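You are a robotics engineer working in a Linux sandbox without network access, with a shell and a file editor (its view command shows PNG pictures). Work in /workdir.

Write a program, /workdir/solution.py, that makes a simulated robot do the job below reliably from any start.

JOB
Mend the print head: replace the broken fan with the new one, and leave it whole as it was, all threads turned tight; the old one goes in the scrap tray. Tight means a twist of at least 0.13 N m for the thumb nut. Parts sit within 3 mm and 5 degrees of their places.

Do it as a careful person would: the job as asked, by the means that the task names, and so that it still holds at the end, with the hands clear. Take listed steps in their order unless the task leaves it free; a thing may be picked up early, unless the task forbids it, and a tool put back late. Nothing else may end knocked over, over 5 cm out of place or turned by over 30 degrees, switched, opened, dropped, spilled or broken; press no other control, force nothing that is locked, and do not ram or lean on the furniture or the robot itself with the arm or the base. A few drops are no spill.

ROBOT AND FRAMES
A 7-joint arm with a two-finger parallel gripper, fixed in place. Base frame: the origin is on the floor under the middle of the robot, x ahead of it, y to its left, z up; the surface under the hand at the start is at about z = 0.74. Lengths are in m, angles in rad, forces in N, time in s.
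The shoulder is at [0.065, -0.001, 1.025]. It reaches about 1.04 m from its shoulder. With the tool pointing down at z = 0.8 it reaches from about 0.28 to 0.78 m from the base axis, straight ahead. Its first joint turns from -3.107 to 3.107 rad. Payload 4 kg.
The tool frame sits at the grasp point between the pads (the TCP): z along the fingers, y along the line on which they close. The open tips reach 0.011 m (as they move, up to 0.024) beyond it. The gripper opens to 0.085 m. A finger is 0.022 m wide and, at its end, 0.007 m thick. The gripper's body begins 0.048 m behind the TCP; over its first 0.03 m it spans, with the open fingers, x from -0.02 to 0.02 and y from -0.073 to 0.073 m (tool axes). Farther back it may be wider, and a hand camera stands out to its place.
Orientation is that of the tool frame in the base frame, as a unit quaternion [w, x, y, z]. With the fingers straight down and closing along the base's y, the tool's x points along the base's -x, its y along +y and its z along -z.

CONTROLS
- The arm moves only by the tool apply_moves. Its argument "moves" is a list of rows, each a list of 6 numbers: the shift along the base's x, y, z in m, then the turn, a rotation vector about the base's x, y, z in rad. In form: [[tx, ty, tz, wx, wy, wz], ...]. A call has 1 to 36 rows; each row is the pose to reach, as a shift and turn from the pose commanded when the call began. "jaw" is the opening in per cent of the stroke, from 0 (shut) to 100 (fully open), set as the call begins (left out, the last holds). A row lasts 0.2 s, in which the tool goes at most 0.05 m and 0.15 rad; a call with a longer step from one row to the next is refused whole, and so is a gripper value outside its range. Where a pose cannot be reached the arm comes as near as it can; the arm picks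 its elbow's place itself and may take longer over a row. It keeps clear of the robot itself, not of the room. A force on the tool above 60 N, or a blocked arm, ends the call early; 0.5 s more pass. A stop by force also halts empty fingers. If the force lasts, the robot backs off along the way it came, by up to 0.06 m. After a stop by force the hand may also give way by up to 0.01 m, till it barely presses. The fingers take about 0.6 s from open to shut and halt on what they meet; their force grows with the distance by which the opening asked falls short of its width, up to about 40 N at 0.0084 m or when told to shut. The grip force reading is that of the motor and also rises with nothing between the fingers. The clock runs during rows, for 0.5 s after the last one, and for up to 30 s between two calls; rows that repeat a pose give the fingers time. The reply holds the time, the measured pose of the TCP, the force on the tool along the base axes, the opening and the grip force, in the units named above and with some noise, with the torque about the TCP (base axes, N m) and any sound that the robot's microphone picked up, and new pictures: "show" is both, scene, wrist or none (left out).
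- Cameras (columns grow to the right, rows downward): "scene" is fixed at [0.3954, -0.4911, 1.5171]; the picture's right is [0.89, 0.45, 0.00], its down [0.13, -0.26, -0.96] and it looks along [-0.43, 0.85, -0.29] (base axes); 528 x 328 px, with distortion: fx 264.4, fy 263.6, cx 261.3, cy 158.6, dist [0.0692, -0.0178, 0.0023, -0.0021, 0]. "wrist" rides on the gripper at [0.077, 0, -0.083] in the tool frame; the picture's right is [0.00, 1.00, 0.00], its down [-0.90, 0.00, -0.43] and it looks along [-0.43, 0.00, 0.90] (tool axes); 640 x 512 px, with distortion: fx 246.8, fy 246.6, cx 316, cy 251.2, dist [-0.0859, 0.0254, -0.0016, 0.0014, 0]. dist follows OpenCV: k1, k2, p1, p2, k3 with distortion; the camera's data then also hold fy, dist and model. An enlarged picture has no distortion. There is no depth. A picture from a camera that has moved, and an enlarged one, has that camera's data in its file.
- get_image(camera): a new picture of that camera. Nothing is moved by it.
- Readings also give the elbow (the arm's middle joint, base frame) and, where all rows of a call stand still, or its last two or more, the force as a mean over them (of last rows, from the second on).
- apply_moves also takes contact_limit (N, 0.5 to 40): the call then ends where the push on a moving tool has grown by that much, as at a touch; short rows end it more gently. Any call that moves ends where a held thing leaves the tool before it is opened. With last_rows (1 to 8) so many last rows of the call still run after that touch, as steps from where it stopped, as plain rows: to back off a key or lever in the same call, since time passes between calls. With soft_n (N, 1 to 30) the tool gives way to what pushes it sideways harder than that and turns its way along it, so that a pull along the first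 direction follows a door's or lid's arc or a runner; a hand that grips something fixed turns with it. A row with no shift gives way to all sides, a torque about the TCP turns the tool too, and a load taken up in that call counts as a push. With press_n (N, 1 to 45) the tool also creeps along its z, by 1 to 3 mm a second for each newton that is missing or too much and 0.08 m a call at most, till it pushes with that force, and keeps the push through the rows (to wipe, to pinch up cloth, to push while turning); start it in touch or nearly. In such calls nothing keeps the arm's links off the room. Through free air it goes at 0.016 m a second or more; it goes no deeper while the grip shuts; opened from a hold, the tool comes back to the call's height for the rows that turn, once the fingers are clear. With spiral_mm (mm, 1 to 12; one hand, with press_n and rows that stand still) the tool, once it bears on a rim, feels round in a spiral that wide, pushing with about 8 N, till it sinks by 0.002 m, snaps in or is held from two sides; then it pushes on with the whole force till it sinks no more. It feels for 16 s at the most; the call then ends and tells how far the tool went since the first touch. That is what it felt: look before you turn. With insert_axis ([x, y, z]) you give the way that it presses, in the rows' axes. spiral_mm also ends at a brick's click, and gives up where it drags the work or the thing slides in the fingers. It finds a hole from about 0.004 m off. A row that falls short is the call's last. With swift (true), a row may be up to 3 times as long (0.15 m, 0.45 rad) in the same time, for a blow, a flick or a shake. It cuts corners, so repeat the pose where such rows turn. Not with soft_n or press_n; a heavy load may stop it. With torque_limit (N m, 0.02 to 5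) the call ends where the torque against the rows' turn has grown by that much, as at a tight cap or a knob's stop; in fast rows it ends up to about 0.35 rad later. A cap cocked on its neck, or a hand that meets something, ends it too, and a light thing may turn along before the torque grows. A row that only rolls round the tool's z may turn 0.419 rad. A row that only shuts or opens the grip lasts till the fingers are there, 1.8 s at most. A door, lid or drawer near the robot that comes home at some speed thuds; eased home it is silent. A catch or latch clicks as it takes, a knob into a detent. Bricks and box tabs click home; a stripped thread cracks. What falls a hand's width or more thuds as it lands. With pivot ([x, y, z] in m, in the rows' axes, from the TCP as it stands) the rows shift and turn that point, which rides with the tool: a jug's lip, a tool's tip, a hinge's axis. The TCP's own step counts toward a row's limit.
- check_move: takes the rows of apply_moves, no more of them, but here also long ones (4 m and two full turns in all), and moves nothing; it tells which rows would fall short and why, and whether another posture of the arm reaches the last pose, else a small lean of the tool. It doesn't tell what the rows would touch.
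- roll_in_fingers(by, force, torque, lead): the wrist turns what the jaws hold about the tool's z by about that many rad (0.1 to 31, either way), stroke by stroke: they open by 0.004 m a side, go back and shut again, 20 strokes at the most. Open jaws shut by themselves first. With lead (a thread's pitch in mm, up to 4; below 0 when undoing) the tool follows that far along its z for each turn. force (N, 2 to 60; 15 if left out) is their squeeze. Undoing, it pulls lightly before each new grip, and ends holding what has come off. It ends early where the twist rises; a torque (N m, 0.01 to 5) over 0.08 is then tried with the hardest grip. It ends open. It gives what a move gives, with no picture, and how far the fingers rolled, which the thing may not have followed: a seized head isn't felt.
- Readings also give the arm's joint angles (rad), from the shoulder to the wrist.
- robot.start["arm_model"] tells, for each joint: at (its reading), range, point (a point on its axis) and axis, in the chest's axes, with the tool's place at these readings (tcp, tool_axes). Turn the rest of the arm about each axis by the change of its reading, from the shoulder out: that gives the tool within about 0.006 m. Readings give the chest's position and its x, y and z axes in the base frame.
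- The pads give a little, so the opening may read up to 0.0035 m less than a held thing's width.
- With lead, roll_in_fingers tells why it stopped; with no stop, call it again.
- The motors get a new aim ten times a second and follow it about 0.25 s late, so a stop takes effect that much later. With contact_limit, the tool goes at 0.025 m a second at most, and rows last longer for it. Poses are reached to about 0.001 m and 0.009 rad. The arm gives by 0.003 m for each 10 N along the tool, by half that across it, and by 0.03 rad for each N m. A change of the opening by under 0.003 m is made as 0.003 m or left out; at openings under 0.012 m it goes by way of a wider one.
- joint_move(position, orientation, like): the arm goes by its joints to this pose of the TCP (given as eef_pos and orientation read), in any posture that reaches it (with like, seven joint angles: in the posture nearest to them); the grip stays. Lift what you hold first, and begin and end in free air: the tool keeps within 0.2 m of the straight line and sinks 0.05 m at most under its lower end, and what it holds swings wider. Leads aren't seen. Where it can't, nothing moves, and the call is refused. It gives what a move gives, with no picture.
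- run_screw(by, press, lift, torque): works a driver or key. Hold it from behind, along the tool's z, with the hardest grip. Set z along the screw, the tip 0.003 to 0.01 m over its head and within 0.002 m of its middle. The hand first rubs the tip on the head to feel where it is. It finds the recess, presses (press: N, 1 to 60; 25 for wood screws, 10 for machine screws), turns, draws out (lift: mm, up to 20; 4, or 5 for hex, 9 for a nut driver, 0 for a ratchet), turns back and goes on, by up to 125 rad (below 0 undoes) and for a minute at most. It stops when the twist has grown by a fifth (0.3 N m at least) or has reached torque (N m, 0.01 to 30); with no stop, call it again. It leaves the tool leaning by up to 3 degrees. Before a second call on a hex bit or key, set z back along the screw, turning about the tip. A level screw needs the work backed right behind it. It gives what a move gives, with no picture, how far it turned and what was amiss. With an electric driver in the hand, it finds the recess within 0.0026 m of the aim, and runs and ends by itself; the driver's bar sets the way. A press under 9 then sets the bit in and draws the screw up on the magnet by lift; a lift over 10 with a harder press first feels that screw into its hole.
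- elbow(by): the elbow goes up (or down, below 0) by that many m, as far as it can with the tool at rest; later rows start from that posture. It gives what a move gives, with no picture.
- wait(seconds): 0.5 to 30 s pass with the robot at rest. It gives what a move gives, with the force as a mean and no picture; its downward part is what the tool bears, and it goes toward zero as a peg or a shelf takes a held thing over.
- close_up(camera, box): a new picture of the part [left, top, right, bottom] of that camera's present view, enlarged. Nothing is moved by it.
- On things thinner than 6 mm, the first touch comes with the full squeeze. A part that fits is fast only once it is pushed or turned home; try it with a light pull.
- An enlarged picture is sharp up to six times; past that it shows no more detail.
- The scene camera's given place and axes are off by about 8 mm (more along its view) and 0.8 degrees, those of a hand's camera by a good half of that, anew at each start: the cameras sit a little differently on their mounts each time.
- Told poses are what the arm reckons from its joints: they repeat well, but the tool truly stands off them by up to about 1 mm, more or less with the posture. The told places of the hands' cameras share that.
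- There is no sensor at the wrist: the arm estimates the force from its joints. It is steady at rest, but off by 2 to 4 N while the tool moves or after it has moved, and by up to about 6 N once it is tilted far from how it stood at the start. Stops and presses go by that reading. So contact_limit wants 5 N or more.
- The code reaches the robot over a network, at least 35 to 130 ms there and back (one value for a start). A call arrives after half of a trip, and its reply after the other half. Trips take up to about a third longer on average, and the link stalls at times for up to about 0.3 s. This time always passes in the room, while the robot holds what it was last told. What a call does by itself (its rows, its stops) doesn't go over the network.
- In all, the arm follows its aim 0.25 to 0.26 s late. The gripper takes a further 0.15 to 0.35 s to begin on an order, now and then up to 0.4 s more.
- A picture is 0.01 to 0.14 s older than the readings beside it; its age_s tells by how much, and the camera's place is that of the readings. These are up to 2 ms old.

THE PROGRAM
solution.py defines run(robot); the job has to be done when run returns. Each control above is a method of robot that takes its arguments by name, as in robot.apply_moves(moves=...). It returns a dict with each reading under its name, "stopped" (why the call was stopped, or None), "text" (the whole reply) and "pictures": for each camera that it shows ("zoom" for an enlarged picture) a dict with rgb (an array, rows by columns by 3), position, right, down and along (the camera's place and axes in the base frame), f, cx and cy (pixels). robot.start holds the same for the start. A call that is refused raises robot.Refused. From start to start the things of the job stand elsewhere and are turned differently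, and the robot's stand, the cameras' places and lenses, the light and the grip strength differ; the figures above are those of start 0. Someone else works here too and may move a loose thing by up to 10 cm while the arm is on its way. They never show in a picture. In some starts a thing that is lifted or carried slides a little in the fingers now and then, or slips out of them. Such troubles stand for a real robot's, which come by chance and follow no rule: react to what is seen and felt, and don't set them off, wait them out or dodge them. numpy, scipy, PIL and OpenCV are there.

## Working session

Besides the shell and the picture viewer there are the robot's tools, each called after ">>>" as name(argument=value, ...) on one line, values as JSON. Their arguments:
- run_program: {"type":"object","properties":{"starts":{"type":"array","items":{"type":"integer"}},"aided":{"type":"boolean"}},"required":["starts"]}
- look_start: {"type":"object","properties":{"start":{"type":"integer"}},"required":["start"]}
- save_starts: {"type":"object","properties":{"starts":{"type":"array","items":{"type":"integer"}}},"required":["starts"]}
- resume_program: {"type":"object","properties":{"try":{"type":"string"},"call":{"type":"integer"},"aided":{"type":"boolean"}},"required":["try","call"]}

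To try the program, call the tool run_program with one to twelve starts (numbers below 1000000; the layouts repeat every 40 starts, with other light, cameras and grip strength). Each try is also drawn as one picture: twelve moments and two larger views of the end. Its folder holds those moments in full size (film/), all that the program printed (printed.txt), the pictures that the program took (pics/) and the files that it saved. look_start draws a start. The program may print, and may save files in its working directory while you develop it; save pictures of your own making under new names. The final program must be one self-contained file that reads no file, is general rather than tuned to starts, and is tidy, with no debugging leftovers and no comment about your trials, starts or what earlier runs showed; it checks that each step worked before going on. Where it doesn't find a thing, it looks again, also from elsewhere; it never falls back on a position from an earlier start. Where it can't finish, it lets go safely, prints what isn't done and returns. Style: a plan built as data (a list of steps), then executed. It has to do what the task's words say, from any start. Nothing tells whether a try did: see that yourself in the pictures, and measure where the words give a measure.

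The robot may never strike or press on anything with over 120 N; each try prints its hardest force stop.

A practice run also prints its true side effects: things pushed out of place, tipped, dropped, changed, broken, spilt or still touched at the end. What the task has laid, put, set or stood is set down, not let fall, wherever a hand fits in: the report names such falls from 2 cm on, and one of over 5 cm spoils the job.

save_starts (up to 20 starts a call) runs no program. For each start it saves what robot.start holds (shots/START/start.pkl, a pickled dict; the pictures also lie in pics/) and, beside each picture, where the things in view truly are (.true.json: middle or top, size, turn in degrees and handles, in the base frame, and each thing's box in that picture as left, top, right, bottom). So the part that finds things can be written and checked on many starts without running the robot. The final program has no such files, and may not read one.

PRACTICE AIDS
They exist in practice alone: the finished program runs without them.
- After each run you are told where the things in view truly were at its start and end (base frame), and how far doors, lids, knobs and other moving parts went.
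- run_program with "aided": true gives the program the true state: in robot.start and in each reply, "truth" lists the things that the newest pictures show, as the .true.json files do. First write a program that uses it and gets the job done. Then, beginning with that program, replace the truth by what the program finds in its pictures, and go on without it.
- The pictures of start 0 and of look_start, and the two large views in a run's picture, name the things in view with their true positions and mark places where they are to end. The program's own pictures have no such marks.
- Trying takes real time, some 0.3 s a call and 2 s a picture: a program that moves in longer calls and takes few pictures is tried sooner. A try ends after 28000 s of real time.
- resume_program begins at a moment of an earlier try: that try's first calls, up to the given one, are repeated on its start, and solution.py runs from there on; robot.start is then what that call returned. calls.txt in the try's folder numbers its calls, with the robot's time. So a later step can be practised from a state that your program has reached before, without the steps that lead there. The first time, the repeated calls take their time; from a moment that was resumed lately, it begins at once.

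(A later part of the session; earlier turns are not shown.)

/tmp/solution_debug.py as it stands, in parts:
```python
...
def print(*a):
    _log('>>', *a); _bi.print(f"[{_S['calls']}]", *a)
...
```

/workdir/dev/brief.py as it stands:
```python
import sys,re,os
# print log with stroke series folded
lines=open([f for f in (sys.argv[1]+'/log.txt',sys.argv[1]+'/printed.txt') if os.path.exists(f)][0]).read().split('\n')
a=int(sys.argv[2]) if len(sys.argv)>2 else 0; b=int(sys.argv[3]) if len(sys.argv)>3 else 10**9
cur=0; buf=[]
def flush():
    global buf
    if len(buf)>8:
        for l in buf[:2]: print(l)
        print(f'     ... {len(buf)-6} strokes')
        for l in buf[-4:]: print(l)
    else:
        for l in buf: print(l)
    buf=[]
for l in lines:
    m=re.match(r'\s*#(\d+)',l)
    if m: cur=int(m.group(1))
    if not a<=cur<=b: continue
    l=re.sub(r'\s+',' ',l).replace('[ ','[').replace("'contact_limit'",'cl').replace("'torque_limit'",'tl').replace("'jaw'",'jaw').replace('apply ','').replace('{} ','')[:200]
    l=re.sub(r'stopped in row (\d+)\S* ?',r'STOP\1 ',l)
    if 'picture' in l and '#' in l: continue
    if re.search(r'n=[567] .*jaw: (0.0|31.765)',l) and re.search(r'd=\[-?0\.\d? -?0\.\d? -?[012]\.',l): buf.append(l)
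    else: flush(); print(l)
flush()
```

```bash
cd /workdir; cat > dev/loose.py <<'EOF'
import re,glob,sys,numpy as np
pat=re.compile(r"#(\d+) (\d+)s apply n=(\d+) d=\[(.*?)\] (\{.*?\})? ?-> \[(.*?)\] w=([\d.]+) F=\[(.*?)\]")
held=[];free=[]
for f in sorted(glob.glob('runs/0[3-9]*_start*/log.txt')):
    if not any(k in f for k in sys.argv[1:]): continue
    rows=[]
    for l in open(f):
        m=pat.search(l)
        if m:
            rows.append(dict(k=int(m[1]),n=int(m[3]),d=np.array(m[4].split(),float),o=m[5] or '',p=np.array(m[6].split(),float),w=float(m[7]),F=np.array(m[8].split(','),float)))
    seq=[]
    for i,r in enumerate(rows):
        if r['n'] in (8,9) and "'jaw': 0" in r['o'] and 1.9<r['d'][2]<2.4:
            nxt=rows[i+1]
            chk='contact_limit' in nxt['o'] and nxt['d'][2]>11
            off=chk and nxt['p'][2]-r['p'][2]>8
            seq.append((r['k'],r['p'][2]-rows[i-1]['p'][2],r['p'][2],r['F'][2]-rows[i-1]['F'][2],r['w'],chk,off))
            if off:
                print(f[5:17],len(seq),' | '.join(f"{s[1]:.1f} z{s[2]:.1f} F{s[3]:.1f}{'c' if s[5] else ''}" for s in seq[-4:]),'w',r['w'])
                held+= [s[1] for s in seq[1:-1]]; free.append(seq[-1][1]); seq=[]
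print(np.percentile(held,[1,10,50,90,99,100]),np.sort(free).round(1))
EOF
python3 dev/loose.py 035 036 047
```

```text
035_start40/ 28 0.3 z94.4 F-2.7 | 0.0 z94.5 F-6.1 | 0.4 z94.9 F-6.6 | 2.4 z97.0 F1.1c w 19.5
035_start40/ 28 0.0 z93.9 F-5.1 | 0.3 z94.3 F-2.9 | 0.2 z94.8 F-2.8 | 2.5 z96.2 F-0.2c w 19.5
035_start41/ 28 0.0 z93.6 F-5.3 | 0.8 z94.1 F-5.2 | 0.4 z94.3 F-4.4 | 2.5 z96.8 F0.3c w 19.6
035_start41/ 28 0.0 z94.4 F-1.1 | 0.3 z94.7 F-4.1 | -0.6 z94.5 F-3.3 | 1.5 z96.3 F0.4c w 19.2
035_start42/ 26 0.3 z94.1 F-5.7 | 0.9 z95.0 F0.3 | 0.6 z95.0 F-4.2 | 2.2 z96.8 F-0.9c w 19.2
035_start42/ 28 0.2 z94.0 F-3.5 | 0.3 z94.4 F-1.3 | 0.6 z94.8 F-1.5 | 2.7 z96.5 F0.7c w 19.6
035_start43/ 28 0.9 z94.2 F-3.7 | 0.1 z94.0 F-4.3 | 0.6 z94.7 F-3.2 | 1.7 z96.1 F0.2c w 19.6
035_start43/ 27 0.1 z93.7 F-3.2 | 0.3 z94.2 F-4.5 | 0.9 z94.7 F-5.9 | 2.4 z96.6 F-0.6c w 18.9
035_start44/ 28 -0.7 z94.4 F-2.3 | 0.9 z95.2 F-2.8 | 1.3 z95.7 F-0.9 | 1.3 z96.4 F-1.2c w 19.5
035_start44/ 28 -0.4 z94.3 F-3.4 | 0.9 z95.0 F-0.1 | 0.2 z94.5 F-6.2 | 1.9 z95.8 F-3.5c w 19.2
035_start45/ 27 0.5 z93.8 F-4.2 | 0.3 z94.7 F-4.4 | -0.1 z94.4 F-3.9 | 2.8 z97.1 F-1.5c w 19.2
035_start45/ 28 0.3 z94.3 F-3.8 | 0.2 z94.2 F-3.0 | 0.2 z94.9 F-1.4 | 3.3 z97.2 F-1.3c w 19.6
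035_start46/ 28 1.4 z94.2 F-2.6c | 0.1 z93.8 F-5.6 | 0.1 z94.3 F-5.5 | 2.2 z95.9 F-1.7c w 19.6
035_start46/ 28 -0.2 z93.8 F-2.3 | 0.2 z93.9 F-3.4 | 0.3 z94.5 F-1.4 | 1.5 z95.9 F1.5c w 19.2
035_start47/ 28 0.9 z94.2 F-3.8 | 0.2 z94.8 F-1.2 | 0.3 z95.1 F-0.8 | 1.7 z96.0 F-0.3c w 19.6
035_start47/ 28 -0.1 z94.0 F-3.9 | 0.6 z94.7 F-2.4 | 1.1 z96.2 F-0.5 | 2.5 z96.8 F-3.2c w 19.6
035_start48/ 28 0.1 z95.3 F-4.9c | 0.1 z95.0 F-3.3 | 0.2 z95.4 F-1.5 | 1.3 z95.9 F-1.0c w 19.9
035_start48/ 28 0.1 z94.1 F-5.9 | 0.1 z94.5 F-1.5 | 0.0 z94.1 F-3.0 | 3.2 z97.2 F0.5c w 19.7
035_start49/ 28 0.3 z93.7 F-6.4 | 0.0 z94.0 F-6.1 | 0.0 z94.0 F-5.3 | 2.1 z96.3 F-0.5c w 19.9
035_start49/ 28 0.1 z94.0 F-4.8 | -0.6 z93.7 F-5.9 | 1.1 z94.9 F-5.1 | 1.9 z96.3 F0.2c w 19.9
035_start50/ 28 -0.3 z94.2 F-3.4 | 0.2 z94.2 F-3.1 | 0.4 z95.1 F-1.9 | 1.5 z96.3 F-1.3c w 19.5
035_start50/ 28 -0.2 z94.4 F-5.1 | 0.3 z95.4 F-3.4 | 0.2 z95.0 F-3.4 | 1.3 z96.9 F-0.8c w 19.5
035_start51/ 28 0.0 z94.4 F-3.4 | 0.1 z94.2 F1.0 | -0.1 z94.7 F-0.3 | 2.1 z97.1 F0.9c w 19.6
035_start51/ 27 0.0 z94.3 F-2.5 | -0.1 z94.5 F-3.8 | -0.4 z94.8 F-2.7 | 1.8 z96.0 F1.3c w 19.6
036_start52/ 28 0.2 z94.5 F-2.5 | 0.0 z94.7 F-3.2 | 0.0 z94.3 F-1.8 | 2.6 z97.1 F-0.7c w 19.2
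036_start52/ 27 0.0 z94.5 F-3.6 | 1.3 z94.8 F-5.2 | -0.3 z94.4 F-3.5 | 2.0 z96.6 F-0.6c w 19.5
036_start53/ 27 0.7 z94.1 F-5.1 | 0.3 z94.1 F-4.3 | 0.8 z94.6 F-4.9 | 2.3 z96.2 F1.0c w 19.7
036_start53/ 28 0.4 z94.0 F-4.0 | 0.1 z93.7 F-4.4 | 0.2 z94.8 F-2.5 | 2.4 z96.6 F0.5c w 19.0
036_start54/ 27 0.3 z94.2 F-3.4 | 0.4 z94.3 F-5.6 | 0.7 z94.7 F-4.1 | 2.0 z97.1 F-0.7c w 19.6
036_start54/ 28 0.1 z94.6 F-4.1 | 0.1 z94.6 F-3.5 | 0.5 z95.5 F-4.3 | 1.3 z96.6 F0.0c w 19.6
036_start55/ 28 1.0 z93.8 F-3.5 | 0.3 z94.2 F-2.1 | 1.3 z94.8 F-5.2c | 2.5 z96.1 F-0.6c w 19.6
036_start55/ 28 1.3 z95.2 F-3.5c | 0.0 z94.5 F-3.4 | 1.0 z95.0 F-3.7 | 1.7 z96.6 F-0.2c w 19.6
036_start56/ 28 0.3 z93.7 F-3.2 | 0.7 z94.3 F-3.5 | 0.3 z94.0 F-2.8 | 2.3 z96.1 F0.9c w 19.1
036_start56/ 28 0.1 z95.3 F-1.1 | 0.0 z95.6 F-3.6 | 0.8 z96.2 F-1.2 | 0.3 z96.1 F-0.4c w 19.1
036_start58/ 28 0.5 z95.0 F-5.3 | 0.0 z94.8 F-3.5 | 0.2 z94.9 F-3.4 | 1.5 z96.3 F-2.8c w 19.6
036_start58/ 28 0.3 z95.1 F-4.9c | 0.1 z94.4 F-2.8 | 0.3 z94.6 F-3.4 | 1.3 z96.6 F-0.1c w 19.1
036_start59/ 28 0.1 z93.5 F-4.7 | 0.3 z93.5 F-5.0 | 0.3 z94.0 F-5.2 | 3.2 z96.6 F1.0c w 19.6
036_start59/ 28 0.1 z94.4 F-5.8 | 0.5 z94.5 F-4.2 | 0.3 z94.4 F-2.1 | 1.6 z95.9 F-0.3c w 19.6
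036_start60/ 28 0.4 z95.2 F-1.5 | 0.3 z94.6 F-3.6 | 0.1 z95.4 F-1.8 | 1.9 z96.6 F-0.8c w 19.5
036_start60/ 28 0.0 z94.2 F-3.0 | -0.5 z94.5 F-4.2 | 1.1 z96.3 F-0.3 | 2.5 z96.9 F-0.3c w 19.5
036_start62/ 28 0.4 z94.6 F-3.9 | 0.2 z94.5 F-2.0 | 0.6 z95.2 F0.2 | 1.3 z96.1 F0.7c w 19.6
036_start62/ 28 -0.3 z94.0 F-3.2 | -0.2 z94.4 F-2.5 | 1.9 z95.5 F0.0c | 2.0 z95.3 F0.0c w 19.6
036_start63/ 28 1.2 z94.5 F-5.2 | 0.1 z94.3 F-2.8 | 0.2 z94.6 F-2.8 | 3.4 z97.5 F-0.9c w 19.5
036_start63/ 28 0.6 z94.5 F-0.9 | -0.4 z94.2 F-3.6 | 0.4 z94.4 F-1.7 | 0.9 z95.6 F-0.1c w 20.0
047_start105 28 0.1 z94.2 F-5.2 | 0.3 z93.9 F-2.2 | 0.4 z94.9 F-0.7 | 2.1 z96.5 F-1.0c w 19.7
047_start105 27 0.2 z94.0 F-4.1 | 0.4 z94.2 F-3.3 | 0.5 z94.6 F-3.7 | 2.9 z97.2 F3.5c w 19.2
047_start161 28 0.1 z94.5 F-3.6 | 0.8 z94.5 F-2.6 | 0.7 z94.8 F-3.5 | 2.3 z96.9 F-0.7c w 19.3
047_start161 26 0.5 z94.8 F-1.6 | 0.0 z95.0 F-3.8 | 0.3 z95.0 F-4.5 | 2.2 z97.4 F-0.9c w 19.3
047_start57/ 27 0.1 z94.3 F-4.7 | 0.2 z94.4 F-3.4c | 1.6 z95.4 F-2.0c | 1.4 z95.3 F-1.1c w 19.2
047_start57/ 28 0.4 z94.2 F-5.2 | 0.2 z94.5 F-2.7 | 0.0 z94.3 F-4.3 | 3.4 z97.2 F1.1c w 19.6
047_start61/ 28 0.4 z94.9 F-1.8 | -0.3 z94.9 F-1.4 | 0.5 z95.5 F-2.4 | 1.1 z96.2 F-1.1c w 19.6
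047_start61/ 29 0.5 z94.3 F-2.0 | -0.2 z94.1 F-1.3 | 1.1 z96.1 F-3.1 | 1.7 z96.1 F-1.5c w 19.6
047_start64/ 28 0.2 z94.3 F-2.5 | 0.6 z94.9 F-2.2 | 0.4 z94.8 F-3.7 | 1.9 z96.6 F0.2c w 19.6
047_start64/ 28 0.1 z95.1 F-3.7c | -0.3 z94.9 F-3.7 | -0.1 z94.6 F-3.2 | 1.4 z96.6 F-1.2c w 19.6
047_start65/ 28 1.2 z94.7 F-4.8 | 0.2 z94.1 F-2.7 | 0.9 z95.3 F-2.8 | 3.1 z97.2 F1.5c w 19.2
047_start65/ 27 0.7 z94.7 F-2.0 | 0.2 z94.1 F-2.1 | 0.0 z94.4 F-3.8 | 2.4 z96.1 F-0.4c w 19.2
047_start66/ 27 0.2 z94.2 F-3.9 | 0.4 z94.2 F-5.1 | 0.5 z94.9 F-2.2 | 2.2 z96.3 F-0.7c w 19.6
047_start66/ 28 0.4 z94.3 F-2.6 | 0.6 z94.5 F-5.0 | 0.3 z94.6 F-4.3 | 2.0 z96.5 F0.6c w 19.6
047_start67/ 28 0.2 z93.9 F-2.3 | 0.3 z93.9 F-3.2 | 0.3 z94.2 F-3.0 | 1.4 z95.7 F-0.6c w 20.0
047_start67/ 28 0.1 z94.4 F-2.0 | 1.1 z95.0 F-4.5 | 0.1 z95.2 F0.0 | 0.6 z95.9 F-1.1c w 19.5
047_start68/ 28 0.3 z93.4 F-5.8 | 0.6 z94.0 F-6.7 | 0.2 z94.6 F-3.2 | 2.2 z96.3 F-0.8c w 19.5
047_start68/ 28 0.8 z94.2 F-4.4 | 0.0 z94.2 F-4.9 | 1.1 z95.6 F-1.7 | 2.8 z96.7 F-0.2c w 0.0
047_start69/ 28 0.0 z94.9 F-3.7c | -0.5 z94.4 F-6.8 | 0.1 z94.9 F-2.6 | 2.2 z96.1 F2.2c w 19.6
047_start69/ 27 -0.6 z93.7 F-2.9 | 0.2 z94.5 F-2.1 | 0.1 z94.9 F-5.0 | 2.2 z96.7 F-1.2c w 19.6
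047_start70/ 28 0.1 z93.8 F-4.1 | 0.0 z93.5 F-5.5 | -0.1 z94.1 F-5.5 | 2.5 z96.2 F-1.1c w 19.9
047_start70/ 28 0.0 z94.2 F-3.0 | -1.2 z93.4 F-6.2 | 0.0 z94.4 F-4.5 | 2.0 z96.6 F-0.7c w 19.2
047_start71/ 28 0.6 z95.1 F-0.8 | 0.1 z94.6 F-4.4 | 0.2 z94.6 F-2.7 | 1.1 z96.8 F-1.4c w 19.2
047_start71/ 28 0.2 z95.2 F-2.0c | 0.2 z94.5 F-3.2 | 0.0 z94.4 F-3.7 | 1.9 z97.1 F0.0c w 19.6
[-0.9 -0.2  0.2  0.7  1.5  2. ] [0.3 0.6 0.9 1.1 1.1 1.3 1.3 1.3 1.3 1.3 1.3 1.4 1.4 1.4 1.5 1.5 1.5 1.5
 1.6 1.7 1.7 1.7 1.7 1.8 1.9 1.9 1.9 1.9 1.9 2.  2.  2.  2.  2.  2.1 2.1
 2.1 2.2 2.2 2.2 2.2 2.2 2.2 2.2 2.3 2.3 2.3 2.4 2.4 2.4 2.4 2.5 2.5 2.5
 2.5 2.5 2.5 2.6 2.7 2.8 2.8 2.9 3.1 3.2 3.2 3.3 3.4 3.4]
```

```bash
cd /workdir; cat > solution.py <<'EOF'
import numpy as np
def nuts(robot):
    r = robot.get_image(camera="wrist")
    print([ (t["centre"], t["tilt"]) for t in r.get("truth", []) if "nut" in t["name"]], r["eef_pos"], r["grip_width"], r["ft_force"])
def run(robot):
    nuts(robot)
    r = robot.apply_moves(moves=[[0]*6]*4, jaw=32.2)
    print([l for l in r["text"].split("\n") if "sound" in l or "stopp" in l])
    nuts(robot)
    robot.wait(seconds=2)
    nuts(robot)
EOF
```

```text
(no output)
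```

>>> resume_program(try="047_start68", call=158, aided=true)

```text
start 68: the program crashed; ended at 389 s after 1 calls; force stops 0; side effects: ph nut2 is still touched; picture: runs/050_start68/film.png
truly, at the start (base frame, m): new fan middle [0.108, 0.536, 0.747], turned -159.0 degrees; fan guard middle [0.445, 0.318, 0.807], turned -45.0 degrees; thumb nut middle [0.417, 0.318, 0.809], turned -45.0 degrees; thumb nut middle [0.474, 0.318, 0.809], turned -45.0 degrees; broken fan middle [0.445, 0.318, 0.791], turned -45.0 degrees; scrap tray top [0.275, 0.517, 0.744], turned 19.0 degrees; scrap tray middle [0.275, 0.517, 0.754], turned 19.0 degrees
truly, at the end (base frame, m): new fan middle [0.108, 0.536, 0.747], turned -159.0 degrees; fan guard middle [0.445, 0.318, 0.807], turned -45.0 degrees; thumb nut middle [0.359, 0.404, 0.746], turned 105.0 degrees; thumb nut middle [0.474, 0.319, 0.815], turned 38.0 degrees; broken fan middle [0.445, 0.318, 0.791], turned -45.0 degrees; scrap tray top [0.275, 0.517, 0.744], turned 19.0 degrees; scrap tray middle [0.275, 0.517, 0.754], turned 19.0 degrees; print head leaflet middle [0.534, 0.622, 0.873], turned -51.0 degrees; yellow plug middle [0.859, 0.347, 0.746], turned -48.0 degrees; yellow plug middle [0.89, 0.378, 0.746], turned -22.0 degrees
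Traceback (most recent call last):
  File "solution.py", line 6, in run
    nuts(robot)
    ~~~~^^^^^^^
  File "solution.py", line 4, in nuts
    print([ (t["centre"], t["tilt"]) for t in r.get("truth", []) if "nut" in t["name"]], r["eef_pos"], r["grip_width"], r["ft_force"])
                                                                                         ~^^^^^^^^^^^
KeyError: 'eef_pos'
```

```bash
cd /workdir; cat > solution.py <<'EOF'
import numpy as np
def nuts(robot, r0):
    r = robot.get_image(camera="wrist")
    print([ (t["centre"], t["tilt"]) for t in r.get("truth", []) if "nut" in t["name"]], r0["eef_pos"], r0["grip_width"], r0["ft_force"])
def run(robot):
    nuts(robot, robot.start)
    r = robot.apply_moves(moves=[[0]*6]*4, jaw=32.2)
    print([l for l in r["text"].split("\n") if "sound" in l or "stopp" in l])
    nuts(robot, r)
    nuts(robot, robot.wait(seconds=2))
EOF
```

```text
(no output)
```

>>> resume_program(try="047_start68", call=158, aided=true)

```text
start 68: the program ran to its end; ended at 394 s after 5 calls; force stops 0; side effects: none; picture: runs/051_start68/film.png
truly, at the start (base frame, m): new fan middle [0.108, 0.536, 0.747], turned -159.0 degrees; fan guard middle [0.445, 0.318, 0.807], turned -45.0 degrees; thumb nut middle [0.417, 0.318, 0.809], turned -45.0 degrees; thumb nut middle [0.474, 0.318, 0.809], turned -45.0 degrees; broken fan middle [0.445, 0.318, 0.791], turned -45.0 degrees; scrap tray top [0.275, 0.517, 0.744], turned 19.0 degrees; scrap tray middle [0.275, 0.517, 0.754], turned 19.0 degrees
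truly, at the end (base frame, m): new fan middle [0.108, 0.536, 0.747], turned -159.0 degrees; fan guard middle [0.445, 0.318, 0.807], turned -45.0 degrees; thumb nut middle [0.359, 0.404, 0.746], turned 105.0 degrees; thumb nut middle [0.524, 0.312, 0.768], turned -34.0 degrees; broken fan middle [0.445, 0.318, 0.791], turned -45.0 degrees; scrap tray top [0.275, 0.517, 0.744], turned 19.0 degrees; scrap tray middle [0.275, 0.517, 0.754], turned 19.0 degrees; print head leaflet middle [0.534, 0.622, 0.873], turned -51.0 degrees; yellow plug middle [0.859, 0.347, 0.746], turned -48.0 degrees; yellow plug middle [0.89, 0.378, 0.746], turned -22.0 degrees
[([0.359, 0.404, 0.746], 0), ([0.474, 0.319, 0.815], 0)] [0.4727, 0.3183, 0.8354] 0.0192 [-1.0, -1.8, -1.2]
[]
[([0.359, 0.404, 0.746], 0), ([0.524, 0.312, 0.768], 90)] [0.4729, 0.319, 0.8364] 0.0272 [-0.8, -0.8, 1.0]
[([0.359, 0.404, 0.746], 0), ([0.524, 0.312, 0.768], 90)] [0.4729, 0.319, 0.8364] 0.0272 [-0.9, -1.1, 1.2]
```

```bash
cd /workdir; cat > dev/tugs.py <<'EOF'
import re,glob,sys,numpy as np
pat=re.compile(r"#(\d+) (\d+)s apply n=(\d+) d=\[(.*?)\] (\{.*?\})? ?-> \[(.*?)\] w=([\d.]+) F=\[(.*?)\]")
out=[]
for f in sorted(glob.glob('runs/0[3-9]*_start*/log.txt')):
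    if not any(k in f for k in sys.argv[1:]): continue
    rows=[]
    for l in open(f):
        m=pat.search(l)
        if m:
            rows.append(dict(k=int(m[1]),n=int(m[3]),d=np.array(m[4].split(),float),o=m[5] or '',p=np.array(m[6].split(),float),w=float(m[7]),F=np.array(m[8].split(','),float)))
    for i,r in enumerate(rows[:-3]):
        if r['n']==12 and rows[i+1]['n']==2 and rows[i+2]['n']==1:
            a=rows[i+1]
            out.append((round(a['p'][2]-r['p'][2],1),round(a['F'][2]-r['F'][2],1),round(a['F'][2],1),f[5:17],a['k']))
out.sort()
print(len(out)); print([o[:3] for o in out]); print(out[-8:])
EOF
python3 dev/tugs.py 035 036 047; python3 dev/brief.py runs/047_start66 318 345 | cut -c1-190
```

```text
71
[(np.float64(-0.1), np.float64(-6.0), np.float64(-1.4)), (np.float64(0.0), np.float64(-9.7), np.float64(-4.3)), (np.float64(0.0), np.float64(-8.1), np.float64(-5.5)), (np.float64(0.0), np.float64(-8.1), np.float64(-4.4)), (np.float64(0.0), np.float64(-7.9), np.float64(-5.3)), (np.float64(0.0), np.float64(-7.7), np.float64(-7.1)), (np.float64(0.0), np.float64(-7.5), np.float64(-5.3)), (np.float64(0.0), np.float64(-7.5), np.float64(-3.8)), (np.float64(0.0), np.float64(-7.1), np.float64(-4.1)), (np.float64(0.0), np.float64(-7.0), np.float64(-5.1)), (np.float64(0.0), np.float64(-7.0), np.float64(-4.2)), (np.float64(0.0), np.float64(-6.8), np.float64(-4.0)), (np.float64(0.0), np.float64(-6.8), np.float64(-3.2)), (np.float64(0.0), np.float64(-6.5), np.float64(-10.0)), (np.float64(0.0), np.float64(-6.5), np.float64(-1.4)), (np.float64(0.0), np.float64(-6.4), np.float64(-2.5)), (np.float64(0.0), np.float64(-6.1), np.float64(-3.3)), (np.float64(0.0), np.float64(-5.8), np.float64(-3.4)), (np.float64(0.0), np.float64(-5.8), np.float64(-1.1)), (np.float64(0.0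), np.float64(-5.6), np.float64(-5.7)), (np.float64(0.0), np.float64(-5.5), np.float64(-2.7)), (np.float64(0.0), np.float64(-5.4), np.float64(-2.5)), (np.float64(0.0), np.float64(-5.3), np.float64(-2.6)), (np.float64(0.0), np.float64(-5.2), np.float64(-3.4)), (np.float64(0.0), np.float64(-5.1), np.float64(-5.1)), (np.float64(0.0), np.float64(-5.1), np.float64(-4.6)), (np.float64(0.0), np.float64(-5.1), np.float64(-3.3)), (np.float64(0.0), np.float64(-5.1), np.float64(-0.5)), (np.float64(0.0), np.float64(-5.1), np.float64(1.1)), (np.float64(0.0), np.float64(-5.0), np.float64(-1.2)), (np.float64(0.0), np.float64(-5.0), np.float64(2.4)), (np.float64(0.0), np.float64(-4.9), np.float64(-3.4)), (np.float64(0.0), np.float64(-4.9), np.float64(-1.8)), (np.float64(0.0), np.float64(-4.9), np.float64(-0.4)), (np.float64(0.0), np.float64(-4.8), np.float64(-1.8)), (np.float64(0.0), np.float64(-4.7), np.float64(-4.8)), (np.float64(0.0), np.float64(-4.7), np.float64(1.7)), (np.float64(0.0), np.float64(-4.6), np.float64(-2.9)), (np.float64(0.0), np.float64(-4.6), np.float64(-1.0)), (np.float64(0.0), np.float64(-4.6), np.float64(0.6)), (np.float64(0.0), np.float64(-4.4), np.float64(-0.5)), (np.float64(0.0), np.float64(-4.3), np.float64(-5.4)), (np.float64(0.0), np.float64(-4.3), np.float64(-4.0)), (np.float64(0.0), np.float64(-4.3), np.float64(-3.2)), (np.float64(0.0), np.float64(-4.3), np.float64(-2.4)), (np.float64(0.0), np.float64(-4.3), np.float64(-1.1)), (np.float64(0.0), np.float64(-4.3), np.float64(-1.1)), (np.float64(0.0), np.float64(-4.3), np.float64(1.2)), (np.float64(0.0), np.float64(-3.9), np.float64(-4.7)), (np.float64(0.0), np.float64(-3.9), np.float64(4.0)), (np.float64(0.0), np.float64(-3.8), np.float64(-4.4)), (np.float64(0.0), np.float64(-3.8), np.float64(-3.4)), (np.float64(0.0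), np.float64(-3.8), np.float64(-3.1)), (np.float64(0.0), np.float64(-3.7), np.float64(-3.8)), (np.float64(0.0), np.float64(-3.4), np.float64(-2.2)), (np.float64(0.0), np.float64(-3.3), np.float64(-0.8)), (np.float64(0.0), np.float64(-2.8), np.float64(0.2)), (np.float64(0.0), np.float64(-2.7), np.float64(1.6)), (np.float64(0.1), np.float64(-7.6), np.float64(-2.7)), (np.float64(0.1), np.float64(-6.8), np.float64(-11.8)), (np.float64(0.1), np.float64(-5.9), np.float64(-2.3)), (np.float64(0.1), np.float64(-5.8), np.float64(4.4)), (np.float64(0.1), np.float64(-4.9), np.float64(-4.9)), (np.float64(0.1), np.float64(-4.8), np.float64(-3.9)), (np.float64(0.1), np.float64(-4.5), np.float64(-5.1)), (np.float64(0.1), np.float64(-4.5), np.float64(-2.4)), (np.float64(0.1), np.float64(-4.4), np.float64(-0.8)), (np.float64(1.3), np.float64(-3.1), np.float64(0.8)), (np.float64(1.4), np.float64(-3.9), np.float64(-0.2)), (np.float64(1.4), np.float64(-2.5), np.float64(1.4)), (np.float64(2.1), np.float64(-2.9), np.float64(1.6))]
[(np.float64(0.1), np.float64(-4.8), np.float64(-3.9), '035_start40/', 260), (np.float64(0.1), np.float64(-4.5), np.float64(-5.1), '036_start58/', 267), (np.float64(0.1), np.float64(-4.5), np.float64(-2.4), '036_start56/', 342), (np.float64(0.1), np.float64(-4.4), np.float64(-0.8), '036_start59/', 332), (np.float64(1.3), np.float64(-3.1), np.float64(0.8), '035_start48/', 386), (np.float64(1.4), np.float64(-3.9), np.float64(-0.2), '035_start48/', 399), (np.float64(1.4), np.float64(-2.5), np.float64(1.4), '035_start48/', 410), (np.float64(2.1), np.float64(-2.9), np.float64(1.6), '035_start48/', 374)]
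 #318 666s n=2 d=[0.1 0.2 0.1] {jaw: np.float64(32.235)} -> [-19.8 -20. 136.3] w=27.2 F=[-0.3, -0.9, -0.6] Tz=-0.07 j3=-0.1 j5=0.1 j6=1.1 j7=0.0 
 fit v040 NUT share=0.90 [-19.9 -20. 63.5] yaw=0.0 tilt=0.7
== screw on the rear thumb nut (t=666, call 319)
 grasp rear nut w=19 yaw-easy=1.00 pitch=-0.00 roll=-0.00 part tilt=0.00
 #320 670s n=11 d=[-93.3 42. -62.6] {jaw: np.float64(32.235)} -> [-115.8 -55.5 73.9] w=27.2 F=[0.8, -0.6, -0.6] Tz=0.1 j3=-0.4 j5=0.3 j6=0.9 j7=0.8 
 fit v041 NUT share=1.00 [-115.2 -55.6 0.4] yaw=-144.8 tilt=0.0
 fit v041 NUT share=1.00 [-115.2 -55.6 0.4] yaw=-145.2 tilt=0.0
 #322 672s n=7 d=[0.6 -0.2 -27.7] {cl: 12} -> [-114.9 -55.7 46.1] w=27.2 F=[-0.3, -0.3, -0.1] Tz=0.15 j3=-0.3 j5=0.3 j6=0.9 j7=0.8 
 #323 673s n=5 d=[0. -0. -20.] {cl: 8} -> [-114.7 -55.1 25.8] w=27.2 F=[-1.9, -0.1, 0.9] Tz=-0.08 j3=-0.3 j5=0.4 j6=0.8 j7=0.7 
 #324 675s n=2 d=[0. 0. 0.] {jaw: 0.0} -> [-114.8 -55.2 25.8] w=0.0 F=[-1.9, -0.1, 0.9] Tz=-0.08 j3=-0.3 j5=0.4 j6=0.8 j7=0.7 
 #325 676s n=2 d=[0. 0. 0.] {jaw: 4.706} -> [-114.8 -55.2 25.8] w=4.0 F=[-1.9, -0.1, 0.9] Tz=-0.08 j3=-0.3 j5=0.4 j6=0.8 j7=0.7 
 #326 677s n=2 d=[0. 0. 0.] {jaw: 0.0} -> [-114.9 -55.1 25.8] w=0.0 F=[-1.9, -0.1, 0.9] Tz=-0.08 j3=-0.3 j5=0.4 j6=0.8 j7=0.7 
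 #327 679s n=2 d=[0. 0. 0.] {jaw: np.float64(32.235)} -> [-114.8 -55.2 25.8] w=26.8 F=[-1.9, -0.1, 0.9] Tz=-0.08 j3=-0.3 j5=0.4 j6=0.8 j7=0.7 
 #328 680s n=5 d=[-0.2 0.1 48. ] -> [-115.4 -54.9 74.5] w=26.8 F=[-1.2, 0.3, -0.6] Tz=-0.03 j3=-0.4 j5=0.3 j6=0.9 j7=0.8 
>> screw on the rear thumb nut: the rear nut did not come up in the fingers
 #329 682s n=6 d=[-0.1 0. 20. ] {cl: 15} -> [-115.7 -55.4 94.9] w=26.8 F=[-1.5, 0.0, -0.6] Tz=0.06 j3=-0.4 j5=0.3 j6=1.0 j7=0.8 
 #330 685s n=11 d=[-24.5 -32. 125.6] {jaw: 100.0} -> [-110.4 -95.7 219.5] w=85.3 F=[-0.8, 0.1, 0.7] Tz=-0.03 j3=-0.2 j5=0.1 j6=1.2 j7=-0.1 
 glimpse v043 NUT at [-198.7 -12.8 7.5] share=1.00 merit=37 [-198. -13.1 4.6] yaw=41.6 tilt=1.1
 glimpse v044 NUT at [-21.7 43.3 36.2] share=0.28 merit=3 [-19.4 47.3 28.1] yaw=47.3 tilt=21.9
 glimpse v045 NUT at [-26.6 14. 40.2] share=0.31 merit=3 [-21.6 21.4 38.4] yaw=63.0 tilt=73.2
 glimpse v046 NUT at [9.4 -11.2 68.9] share=0.20 merit=3 [10.8 -7.8 57.9] yaw=41.4 tilt=26.9
 glimpse v047 NUT at [5.3 12.6 68.9] share=0.37 merit=6 [7. 3.2 78. ] yaw=-136.5 tilt=164.9
 glimpse v048 NUT at [-11.5 12.7 68.9] share=0.46 merit=11 [-12.7 10.5 63.6] yaw=40.5 tilt=37.1
 glimpse v049 NUT at [-268. 20.7 23.3] share=0.51 merit=6 [-262.5 17.1 21.5] yaw=35.2 tilt=61.8
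 #339 693s n=13 d=[-4.3 120.2 -127.6] {jaw: 100.0} -> [-198.1 -12.9 92.3] w=85.3 F=[-1.8, -0.1, 0.7] Tz=-0.02 j3=0.2 j5=-0.1 j6=1.1 j7=-1.2 
 #341 696s n=12 d=[0. -0.1 -0. ] {jaw: 100.0} -> [-197.8 -13.4 91.9] w=85.3 F=[-1.5, -0.4, 0.7] Tz=0.05 j3=-0.2 j5=0.2 j6=1.1 j7=0.0 
 #342 699s n=11 d=[0. -0. -0.] {jaw: 100.0} -> [-197.7 -12.9 91.8] w=85.3 F=[-0.5, -0.2, -0.2] Tz=0.02 j3=-0.5 j5=0.4 j6=1.1 j7=1.0 
 examine [43, 50, 51] NUT share=0.84 merit=82 [-198.6 -12.6 1. ] yaw=41.4 tilt=0.2 centre=[-198.5 -12.6 8.5] | truth []
 grasp rear nut w=19 yaw-easy=-0.05 pitch=-0.00 roll=0.00 part tilt=0.00
 #344 702s elbow n=1 d=[0. 0. 0.] {'by': 0.4} -> [-197.8 -12.9 91.9] w=85.3 F=[-0.8, 0.0, -0.4] Tz=0.0 j3=-0.1 j5=0.0 j6=1.1 j7=1.3 
 #345 705s n=13 d=[-0.2 0.6 -18. ] {jaw: np.float64(32.235)} -> [-198.9 -12.7 74. ] w=27.6 F=[-0.8, -0.1, 0.0] Tz=0.1 j3=0.3 j5=-0.2 j6=1.1 j7=0.1 
```

```bash
cd /workdir; grep -n "^def \|^class \|^[A-Z_]* = " src/a_vision.py | head -90; grep -n "def colours" -A8 src/a_vision.py; grep -n "def sees" -A10 src/a_vision.py; grep -n "could_lie\|shows_mat\|places(" src/*.py dev/*.py | cut -c1-140; cat src/z_debug.py | sed -n 1,99p
```

```text
19:MM = 1e-3
20:QUARTER = np.pi / 2
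21:UP = np.array([0.0, 0.0, 1.0])
22:BENCH_HEIGHT = 0.74
25:class Trouble(Exception):
29:class Failure(Exception):
35:def rotation(vector):
39:def direction(bearing):
43:def nearest(angle, to, period=2 * np.pi):
48:def apart(a, b):
53:def grid(xs, ys, zs=(0.0,)):
57:def spread(half, step):
62:class Pose:
111:def behind(eye, points, boxes):
123:def gaps(boxes, points):
129:def box_points(boxes, count=5):
134:def flat_grid(half, step):
141:DARK = np.array([-0.5, -0.5, -0.5])
142:TEAL = np.array([-0.7, 0.7, 0.0])
143:RED = np.array([1.0, -1.0, 0.0])
144:WARM = np.array([0.7, 0.0, -0.7])
145:BEIGE = np.array([-0.4, 1.9, -1.5])
152:def slab(x0, x1, y0, y1, rounding, levels, cue, samples, face=0):
162:def disc(x, y, r, levels, cue, samples, face=0):
166:FAN_MARKS = [disc(0, 0, 9.56, [15], -DARK, 28, 1)] + [
170:HEAD = Shape(
176:TRAY = Shape([slab(-65, 65, -55, 55, 7, [1, 27], RED, 100)], UP * 14 * MM, 65 * MM, 2, [RED])
177:NUT = Shape(
182:GUARD = Shape(
186:NEW_FAN = Shape(
189:OLD_FAN = Shape(
194:HEAD_BOXES = np.array([[-75, 75, -75, 90, 0, 18], [-40, 40, -35, 80, 18, 24],
198:TRAY_BOXES = np.array([[-65, 65, -55, -48, 0, 28], [-65, 65, 48, 55, 0, 28],
201:STACK_BOXES = np.array([[-30, 30, -30, 30, 27, 76]]) * MM
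202:NUT_BOXES = np.array([[-9.7, 9.7, -9.7, 9.7, 0, 13]]) * MM
203:GUARD_BOXES = np.array([[-25.4, 25.4, -25.4, 25.4, 0, 4], [-7, 7, -7, 7, 4, 16]]) * MM
204:FAN_BOXES = np.array([[-25, 25, -25, 25, 0, 15]]) * MM
205:CAMERA_BOX = np.array([-100, -40, -25, 25, 62, 110]) * MM
208:def tip_depth(width):
214:def hand_boxes(width):
226:def hand_points(width):
232:class View:
276:def outline(view, shape, pose):
307:def usual_samples(shape):
311:def search_step(shape):
315:def contrast(view, shape, pose, shifts):
326:def ranked(views, shape, poses, shifts):
335:def seek(view, shape, poses, shifts):
339:def find_edges(view, pixels, normals, cues, reach):
357:STANDING = np.array([5 * MM, 5 * MM, 5 * MM, 0.01, 0.01, 0.03])
358:LYING = np.array([5 * MM, 5 * MM, 0.3 * MM, 0.003, 0.003, 0.1])
359:LOOSE = np.array([4 * MM, 4 * MM, 4 * MM, 0.1, 0.1, 0.1])
360:SEATED = np.array([0.5 * MM, 0.5 * MM, 3 * MM, 0.03, 0.03, 0.03])
361:THREADED = np.array([0.1 * MM, 0.1 * MM, 3 * MM, 0.01, 0.01, 0.01])
362:HELD = np.array([0.35 * MM, 1 * MM, 3 * MM, 0.01, 0.05, 0.02])
368:def fit(views, shape, start, doubt, axes=np.eye(3)):
409:def best_fit(view, shape, starts, doubt, axes=np.eye(3)):
415:def loose_fit(views, shape, start):
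432:def headings(shape, spacing=None):
440:def attitudes(shape, centre, spacing=None):
451:def blobs(view, shape, level, ground):
474:def candidates(view, shape, places):
481:def glimpse(view, shape, place):
490:def triangulate(views, shape, poses):
498:def rummage(views, shape, centre):
505:def settled(pose, shape, floor):
268:    def colours(self, pixels):
269-        flat = pixels.reshape(-1, 2).astype(np.float32)
270-        rows = np.pad(flat, ((0, -len(flat) % 1024), (0, 0))).reshape(-1, 1024, 2)
271-        values = cv2.remap(self.image, rows, None, cv2.INTER_LINEAR,
272-                           borderMode=cv2.BORDER_REPLICATE)
273-        return values.reshape(-1, 3)[:len(flat)].reshape(*pixels.shape[:-1], 3)
274-
275-
276-def outline(view, shape, pose):
261:    def sees(self, points):
262-        pixels = self.project(points)
263-        seen = (pixels > 3).all(1) & (pixels < self.size - 4).all(1)
264-        for pose, boxes in self.blockers:
265-            seen[seen] = ~behind(pose.local(self.camera.p), pose.local(points[seen]), boxes)
266-        return seen
267-
268-    def colours(self, pixels):
269-        flat = pixels.reshape(-1, 2).astype(np.float32)
270-        rows = np.pad(flat, ((0, -len(flat) % 1024), (0, 0))).reshape(-1, 1024, 2)
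271-        values = cv2.remap(self.image, rows, None, cv2.INTER_LINEAR,
src/b_arm.py:274:        bare = np.any([self.shows_mat(view, self.points) & view.sees(self.points)
src/b_arm.py:290:    def shows_mat(self, view, points):
src/c_job.py:142:    def could_lie(self, part, eye, point):
src/c_job.py:334:    def places(self, part, view):
src/c_job.py:340:        return [place for place in places if self.could_lie(part, view.camera.p, place)]
src/c_job.py:343:        for guess in candidates(view, part.shape, self.places(part, view)[:24])[:3]:
src/c_job.py:350:        shape, places, glimpses = part.shape, self.places(part, view)[:24], []
src/c_job.py:377:                and self.could_lie(part, centre + UP, centre)):
src/c_job.py:596:            if (view.sees(patch) & ~self.bench.shows_mat(view, patch)).mean() < 0.06:
dev/t15.py:33:        pl=sc.places(part,v)


# ================= development logging (not part of the final program) =================
import pickle as _pk, traceback as _tb
np.set_printoptions(precision=1, suppress=True, linewidth=200)
_S = dict(n=0, calls=0, job=None, t=0.0, pic=None)
import builtins as _bi
def _log(*a):
    with open('log.txt', 'a') as f: _bi.print(*a, file=f)
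def print(*a):
    _log('>>', *a); _bi.print(f"[{_S['calls']}]", *a)
class _Proxy:
    def __init__(s, r): s._r = r; s.start = r.start; s.Refused = r.Refused
    def __getattr__(s, name):
        f = getattr(s._r, name)
        def call(**kw):
            _S['calls'] += 1
            r = f(**kw)
            if name in ('get_image', 'close_up'):
                _S['pic'] = list(r['pictures'].values())[0]; _S['truth'] = r.get('truth')
            else:
                _S['t'] = r['time']
                o = {k: (round(v, 3) if isinstance(v, float) else v) for k, v in kw.items() if k != 'moves'}
                m = kw.get('moves', [[0]*6]); tail = ' | '.join(r['text'].split('chest axes')[-1].split('\n')[1:])
                j = _S['job']; p = np.array(r['eef_pos']); p = j.head.local(p) if j and j.head else p
                _log(f"  #{_S['calls']} {r['time']:.0f}s {name[:5]} n={len(m)} d={np.array(m[-1][:3])*1e3} {o} -> {p*1e3} w={r['grip_width']*1e3:.1f} F={r['ft_force']} Tz={r['ft_torque'][2]} j3={r['joint angles'][2]:.1f} j5={r['joint angles'][4]:.1f} j6={r['joint angles'][5]:.1f} j7={r['joint angles'][6]:.1f} {(r['stopped'] or '')[:60]} {tail[:150] if 'stopped in row' not in tail or 'heard' in tail else ''}")
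            return r
        return call
def _rel(p):
    j = _S['job']; q = j.head.inverse() * p if j and j.head else p
    return f"{q.p*1e3} yaw={np.degrees(q.yaw):.1f} tilt={np.degrees(q.tilt):.1f}"
_view0 = Eye.view
def _view(self, picture, blockers):
    v = _view0(self, picture, blockers); _S['n'] += 1; j = _S['job']
    d = dict(picture=picture, mount=self.mount, blockers=[(b[0].p, b[0].R, b[1]) for b in v.blockers], truth=_S.get('truth'), call=_S['calls'],
             reading={k: x for k, x in self.arm.reading.items() if k not in ('pictures', 'truth')}, head=(j.head.p, j.head.R) if j and j.head else None,
             parts={k: (p.pose.p, p.pose.R, p.missing) for k, p in j.parts.items() if p.pose} if j else {}, held=j.held.name if j and j.held else None)
    _pk.dump(d, open(f"v{_S['n']:03d}.pkl", 'wb')); v.number = _S['n']
    _log(f"  #{_S['calls']} picture v{_S['n']:03d} {'wide' if 'dist' in picture else 'zoom'}")
    return v
Eye.view = _view
_fit0 = fit
def _name(shape): return [k for k, v in globals().items() if v is shape and k.isupper()][0]
def fit(views, shape, start, doubt, axes=np.eye(3)):
    m = _fit0(views, shape, start, doubt, axes)
    if doubt is LOOSE: return m
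    j = _S['job']; extra = ''
    if j.held and j.held.shape is shape: g = j.arm.hand.inverse() * m.pose; extra = f" in hand {g.p*1e3} tilt={np.degrees(g.tilt):.1f} (was {j.grip.p*1e3})"
    _log(f"    fit v{views[0].number:03d} {_name(shape)} share={m.share:.2f} {_rel(m.pose)}{extra}")
    return m
_gl0 = glimpse
def glimpse(view, shape, place):
    r = _gl0(view, shape, place); m = r[0]
    _log(f"    glimpse v{view.number:03d} {_name(shape)} at {_S['job'].head.local(place)*1e3} share={m.share:.2f} merit={m.merit:.0f} {_rel(m.pose)}")
    _pk.dump(dict(place=place, shape=_name(shape)), open(f"g{view.number:03d}.pkl", 'wb'))
    return r
_bm0 = triangulate
def triangulate(views, shape, poses):
    ms = _bm0(views, shape, poses); m = max(ms, key=lambda m: m.merit)
    _log(f"    examine {[v.number for v in views]} {_name(shape)} share={m.share:.2f} merit={m.merit:.0f} {_rel(m.pose)} centre={_S['job'].head.local(m.pose(shape.centre))*1e3} | truth {_tr(shape)}")
    return ms
_pl0 = Part.place
def _pl(self, pose):
    _pl0(self, pose)
    if self.tumbled: _log(f"    placed {self.name} {_rel(pose)}")
Part.place = _pl
def _tr(shape):
    n = dict(NUT='thumb nut', GUARD='fan guard', NEW_FAN='new fan', OLD_FAN='broken fan', TRAY='scrap tray')[_name(shape)]
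    return [(_S['job'].head.local(t['centre']) * 1e3, t.get('tilt')) for t in _S.get('truth') or [] if t['name'] == n and 'centre' in t]
_bg0 = Handler.best_grasp
def _bg(self, part):
    g = _bg0(self, part)
    if not self.on_studs(part):
        st = self.arm.state(g.hand); _log(f"    grasp {part.name} w={g.hold.width*1e3:.0f} yaw-easy={st[3]-self.arm.easy_yaw(g.hand.p):.2f} pitch={-np.arcsin(g.hand.R[2,0]):.2f} roll={g.hand.R[2,1]:.2f} part tilt={part.pose.tilt:.2f}")
    return g
Handler.best_grasp = _bg
_pt0 = Handler.putting
def _pt(self, point):
    h = _pt0(self, point); st = self.arm.state(h)
    _log(f"    putting {self.held.name} at {self.head.local(point)*1e3} yaw-easy={st[3]-self.arm.easy_yaw(h.p):.2f} pitch={-np.arcsin(h.R[2,0]):.2f} part tilt={(h*self.grip).tilt:.2f}")
    return h
Handler.putting = _pt
_cal0 = Eye.calibrate
def _cal(self, s, h):
    r = _cal0(self, s, h); _log(f"    mount {self.mount*1e3} head {r[0].p*1e3} yaw {np.degrees(r[0].yaw):.2f} err {r[1]*1e3:.2f}"); return r
Eye.calibrate = _cal
_init0 = Job.__init__
def _init(self, robot): _S['job'] = None; _init0(self, robot); _S['job'] = self
Job.__init__ = _init
_perform0 = perform
def perform(job, step):
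    _log(f"== {step.what} (t={_S['t']:.0f}, call {_S['calls']})")
    st = {k: v for k, v in job.__dict__.items() if k not in ('robot', 'arm', 'eye', 'bench')}
    return _perform0(job, step)
_run0 = run
def run(robot):
    _S.update(n=0, calls=0, job=None, t=0.0)
    try: _run0(_Proxy(robot))
    except Exception: print('CRASH', _tb.format_exc())
```

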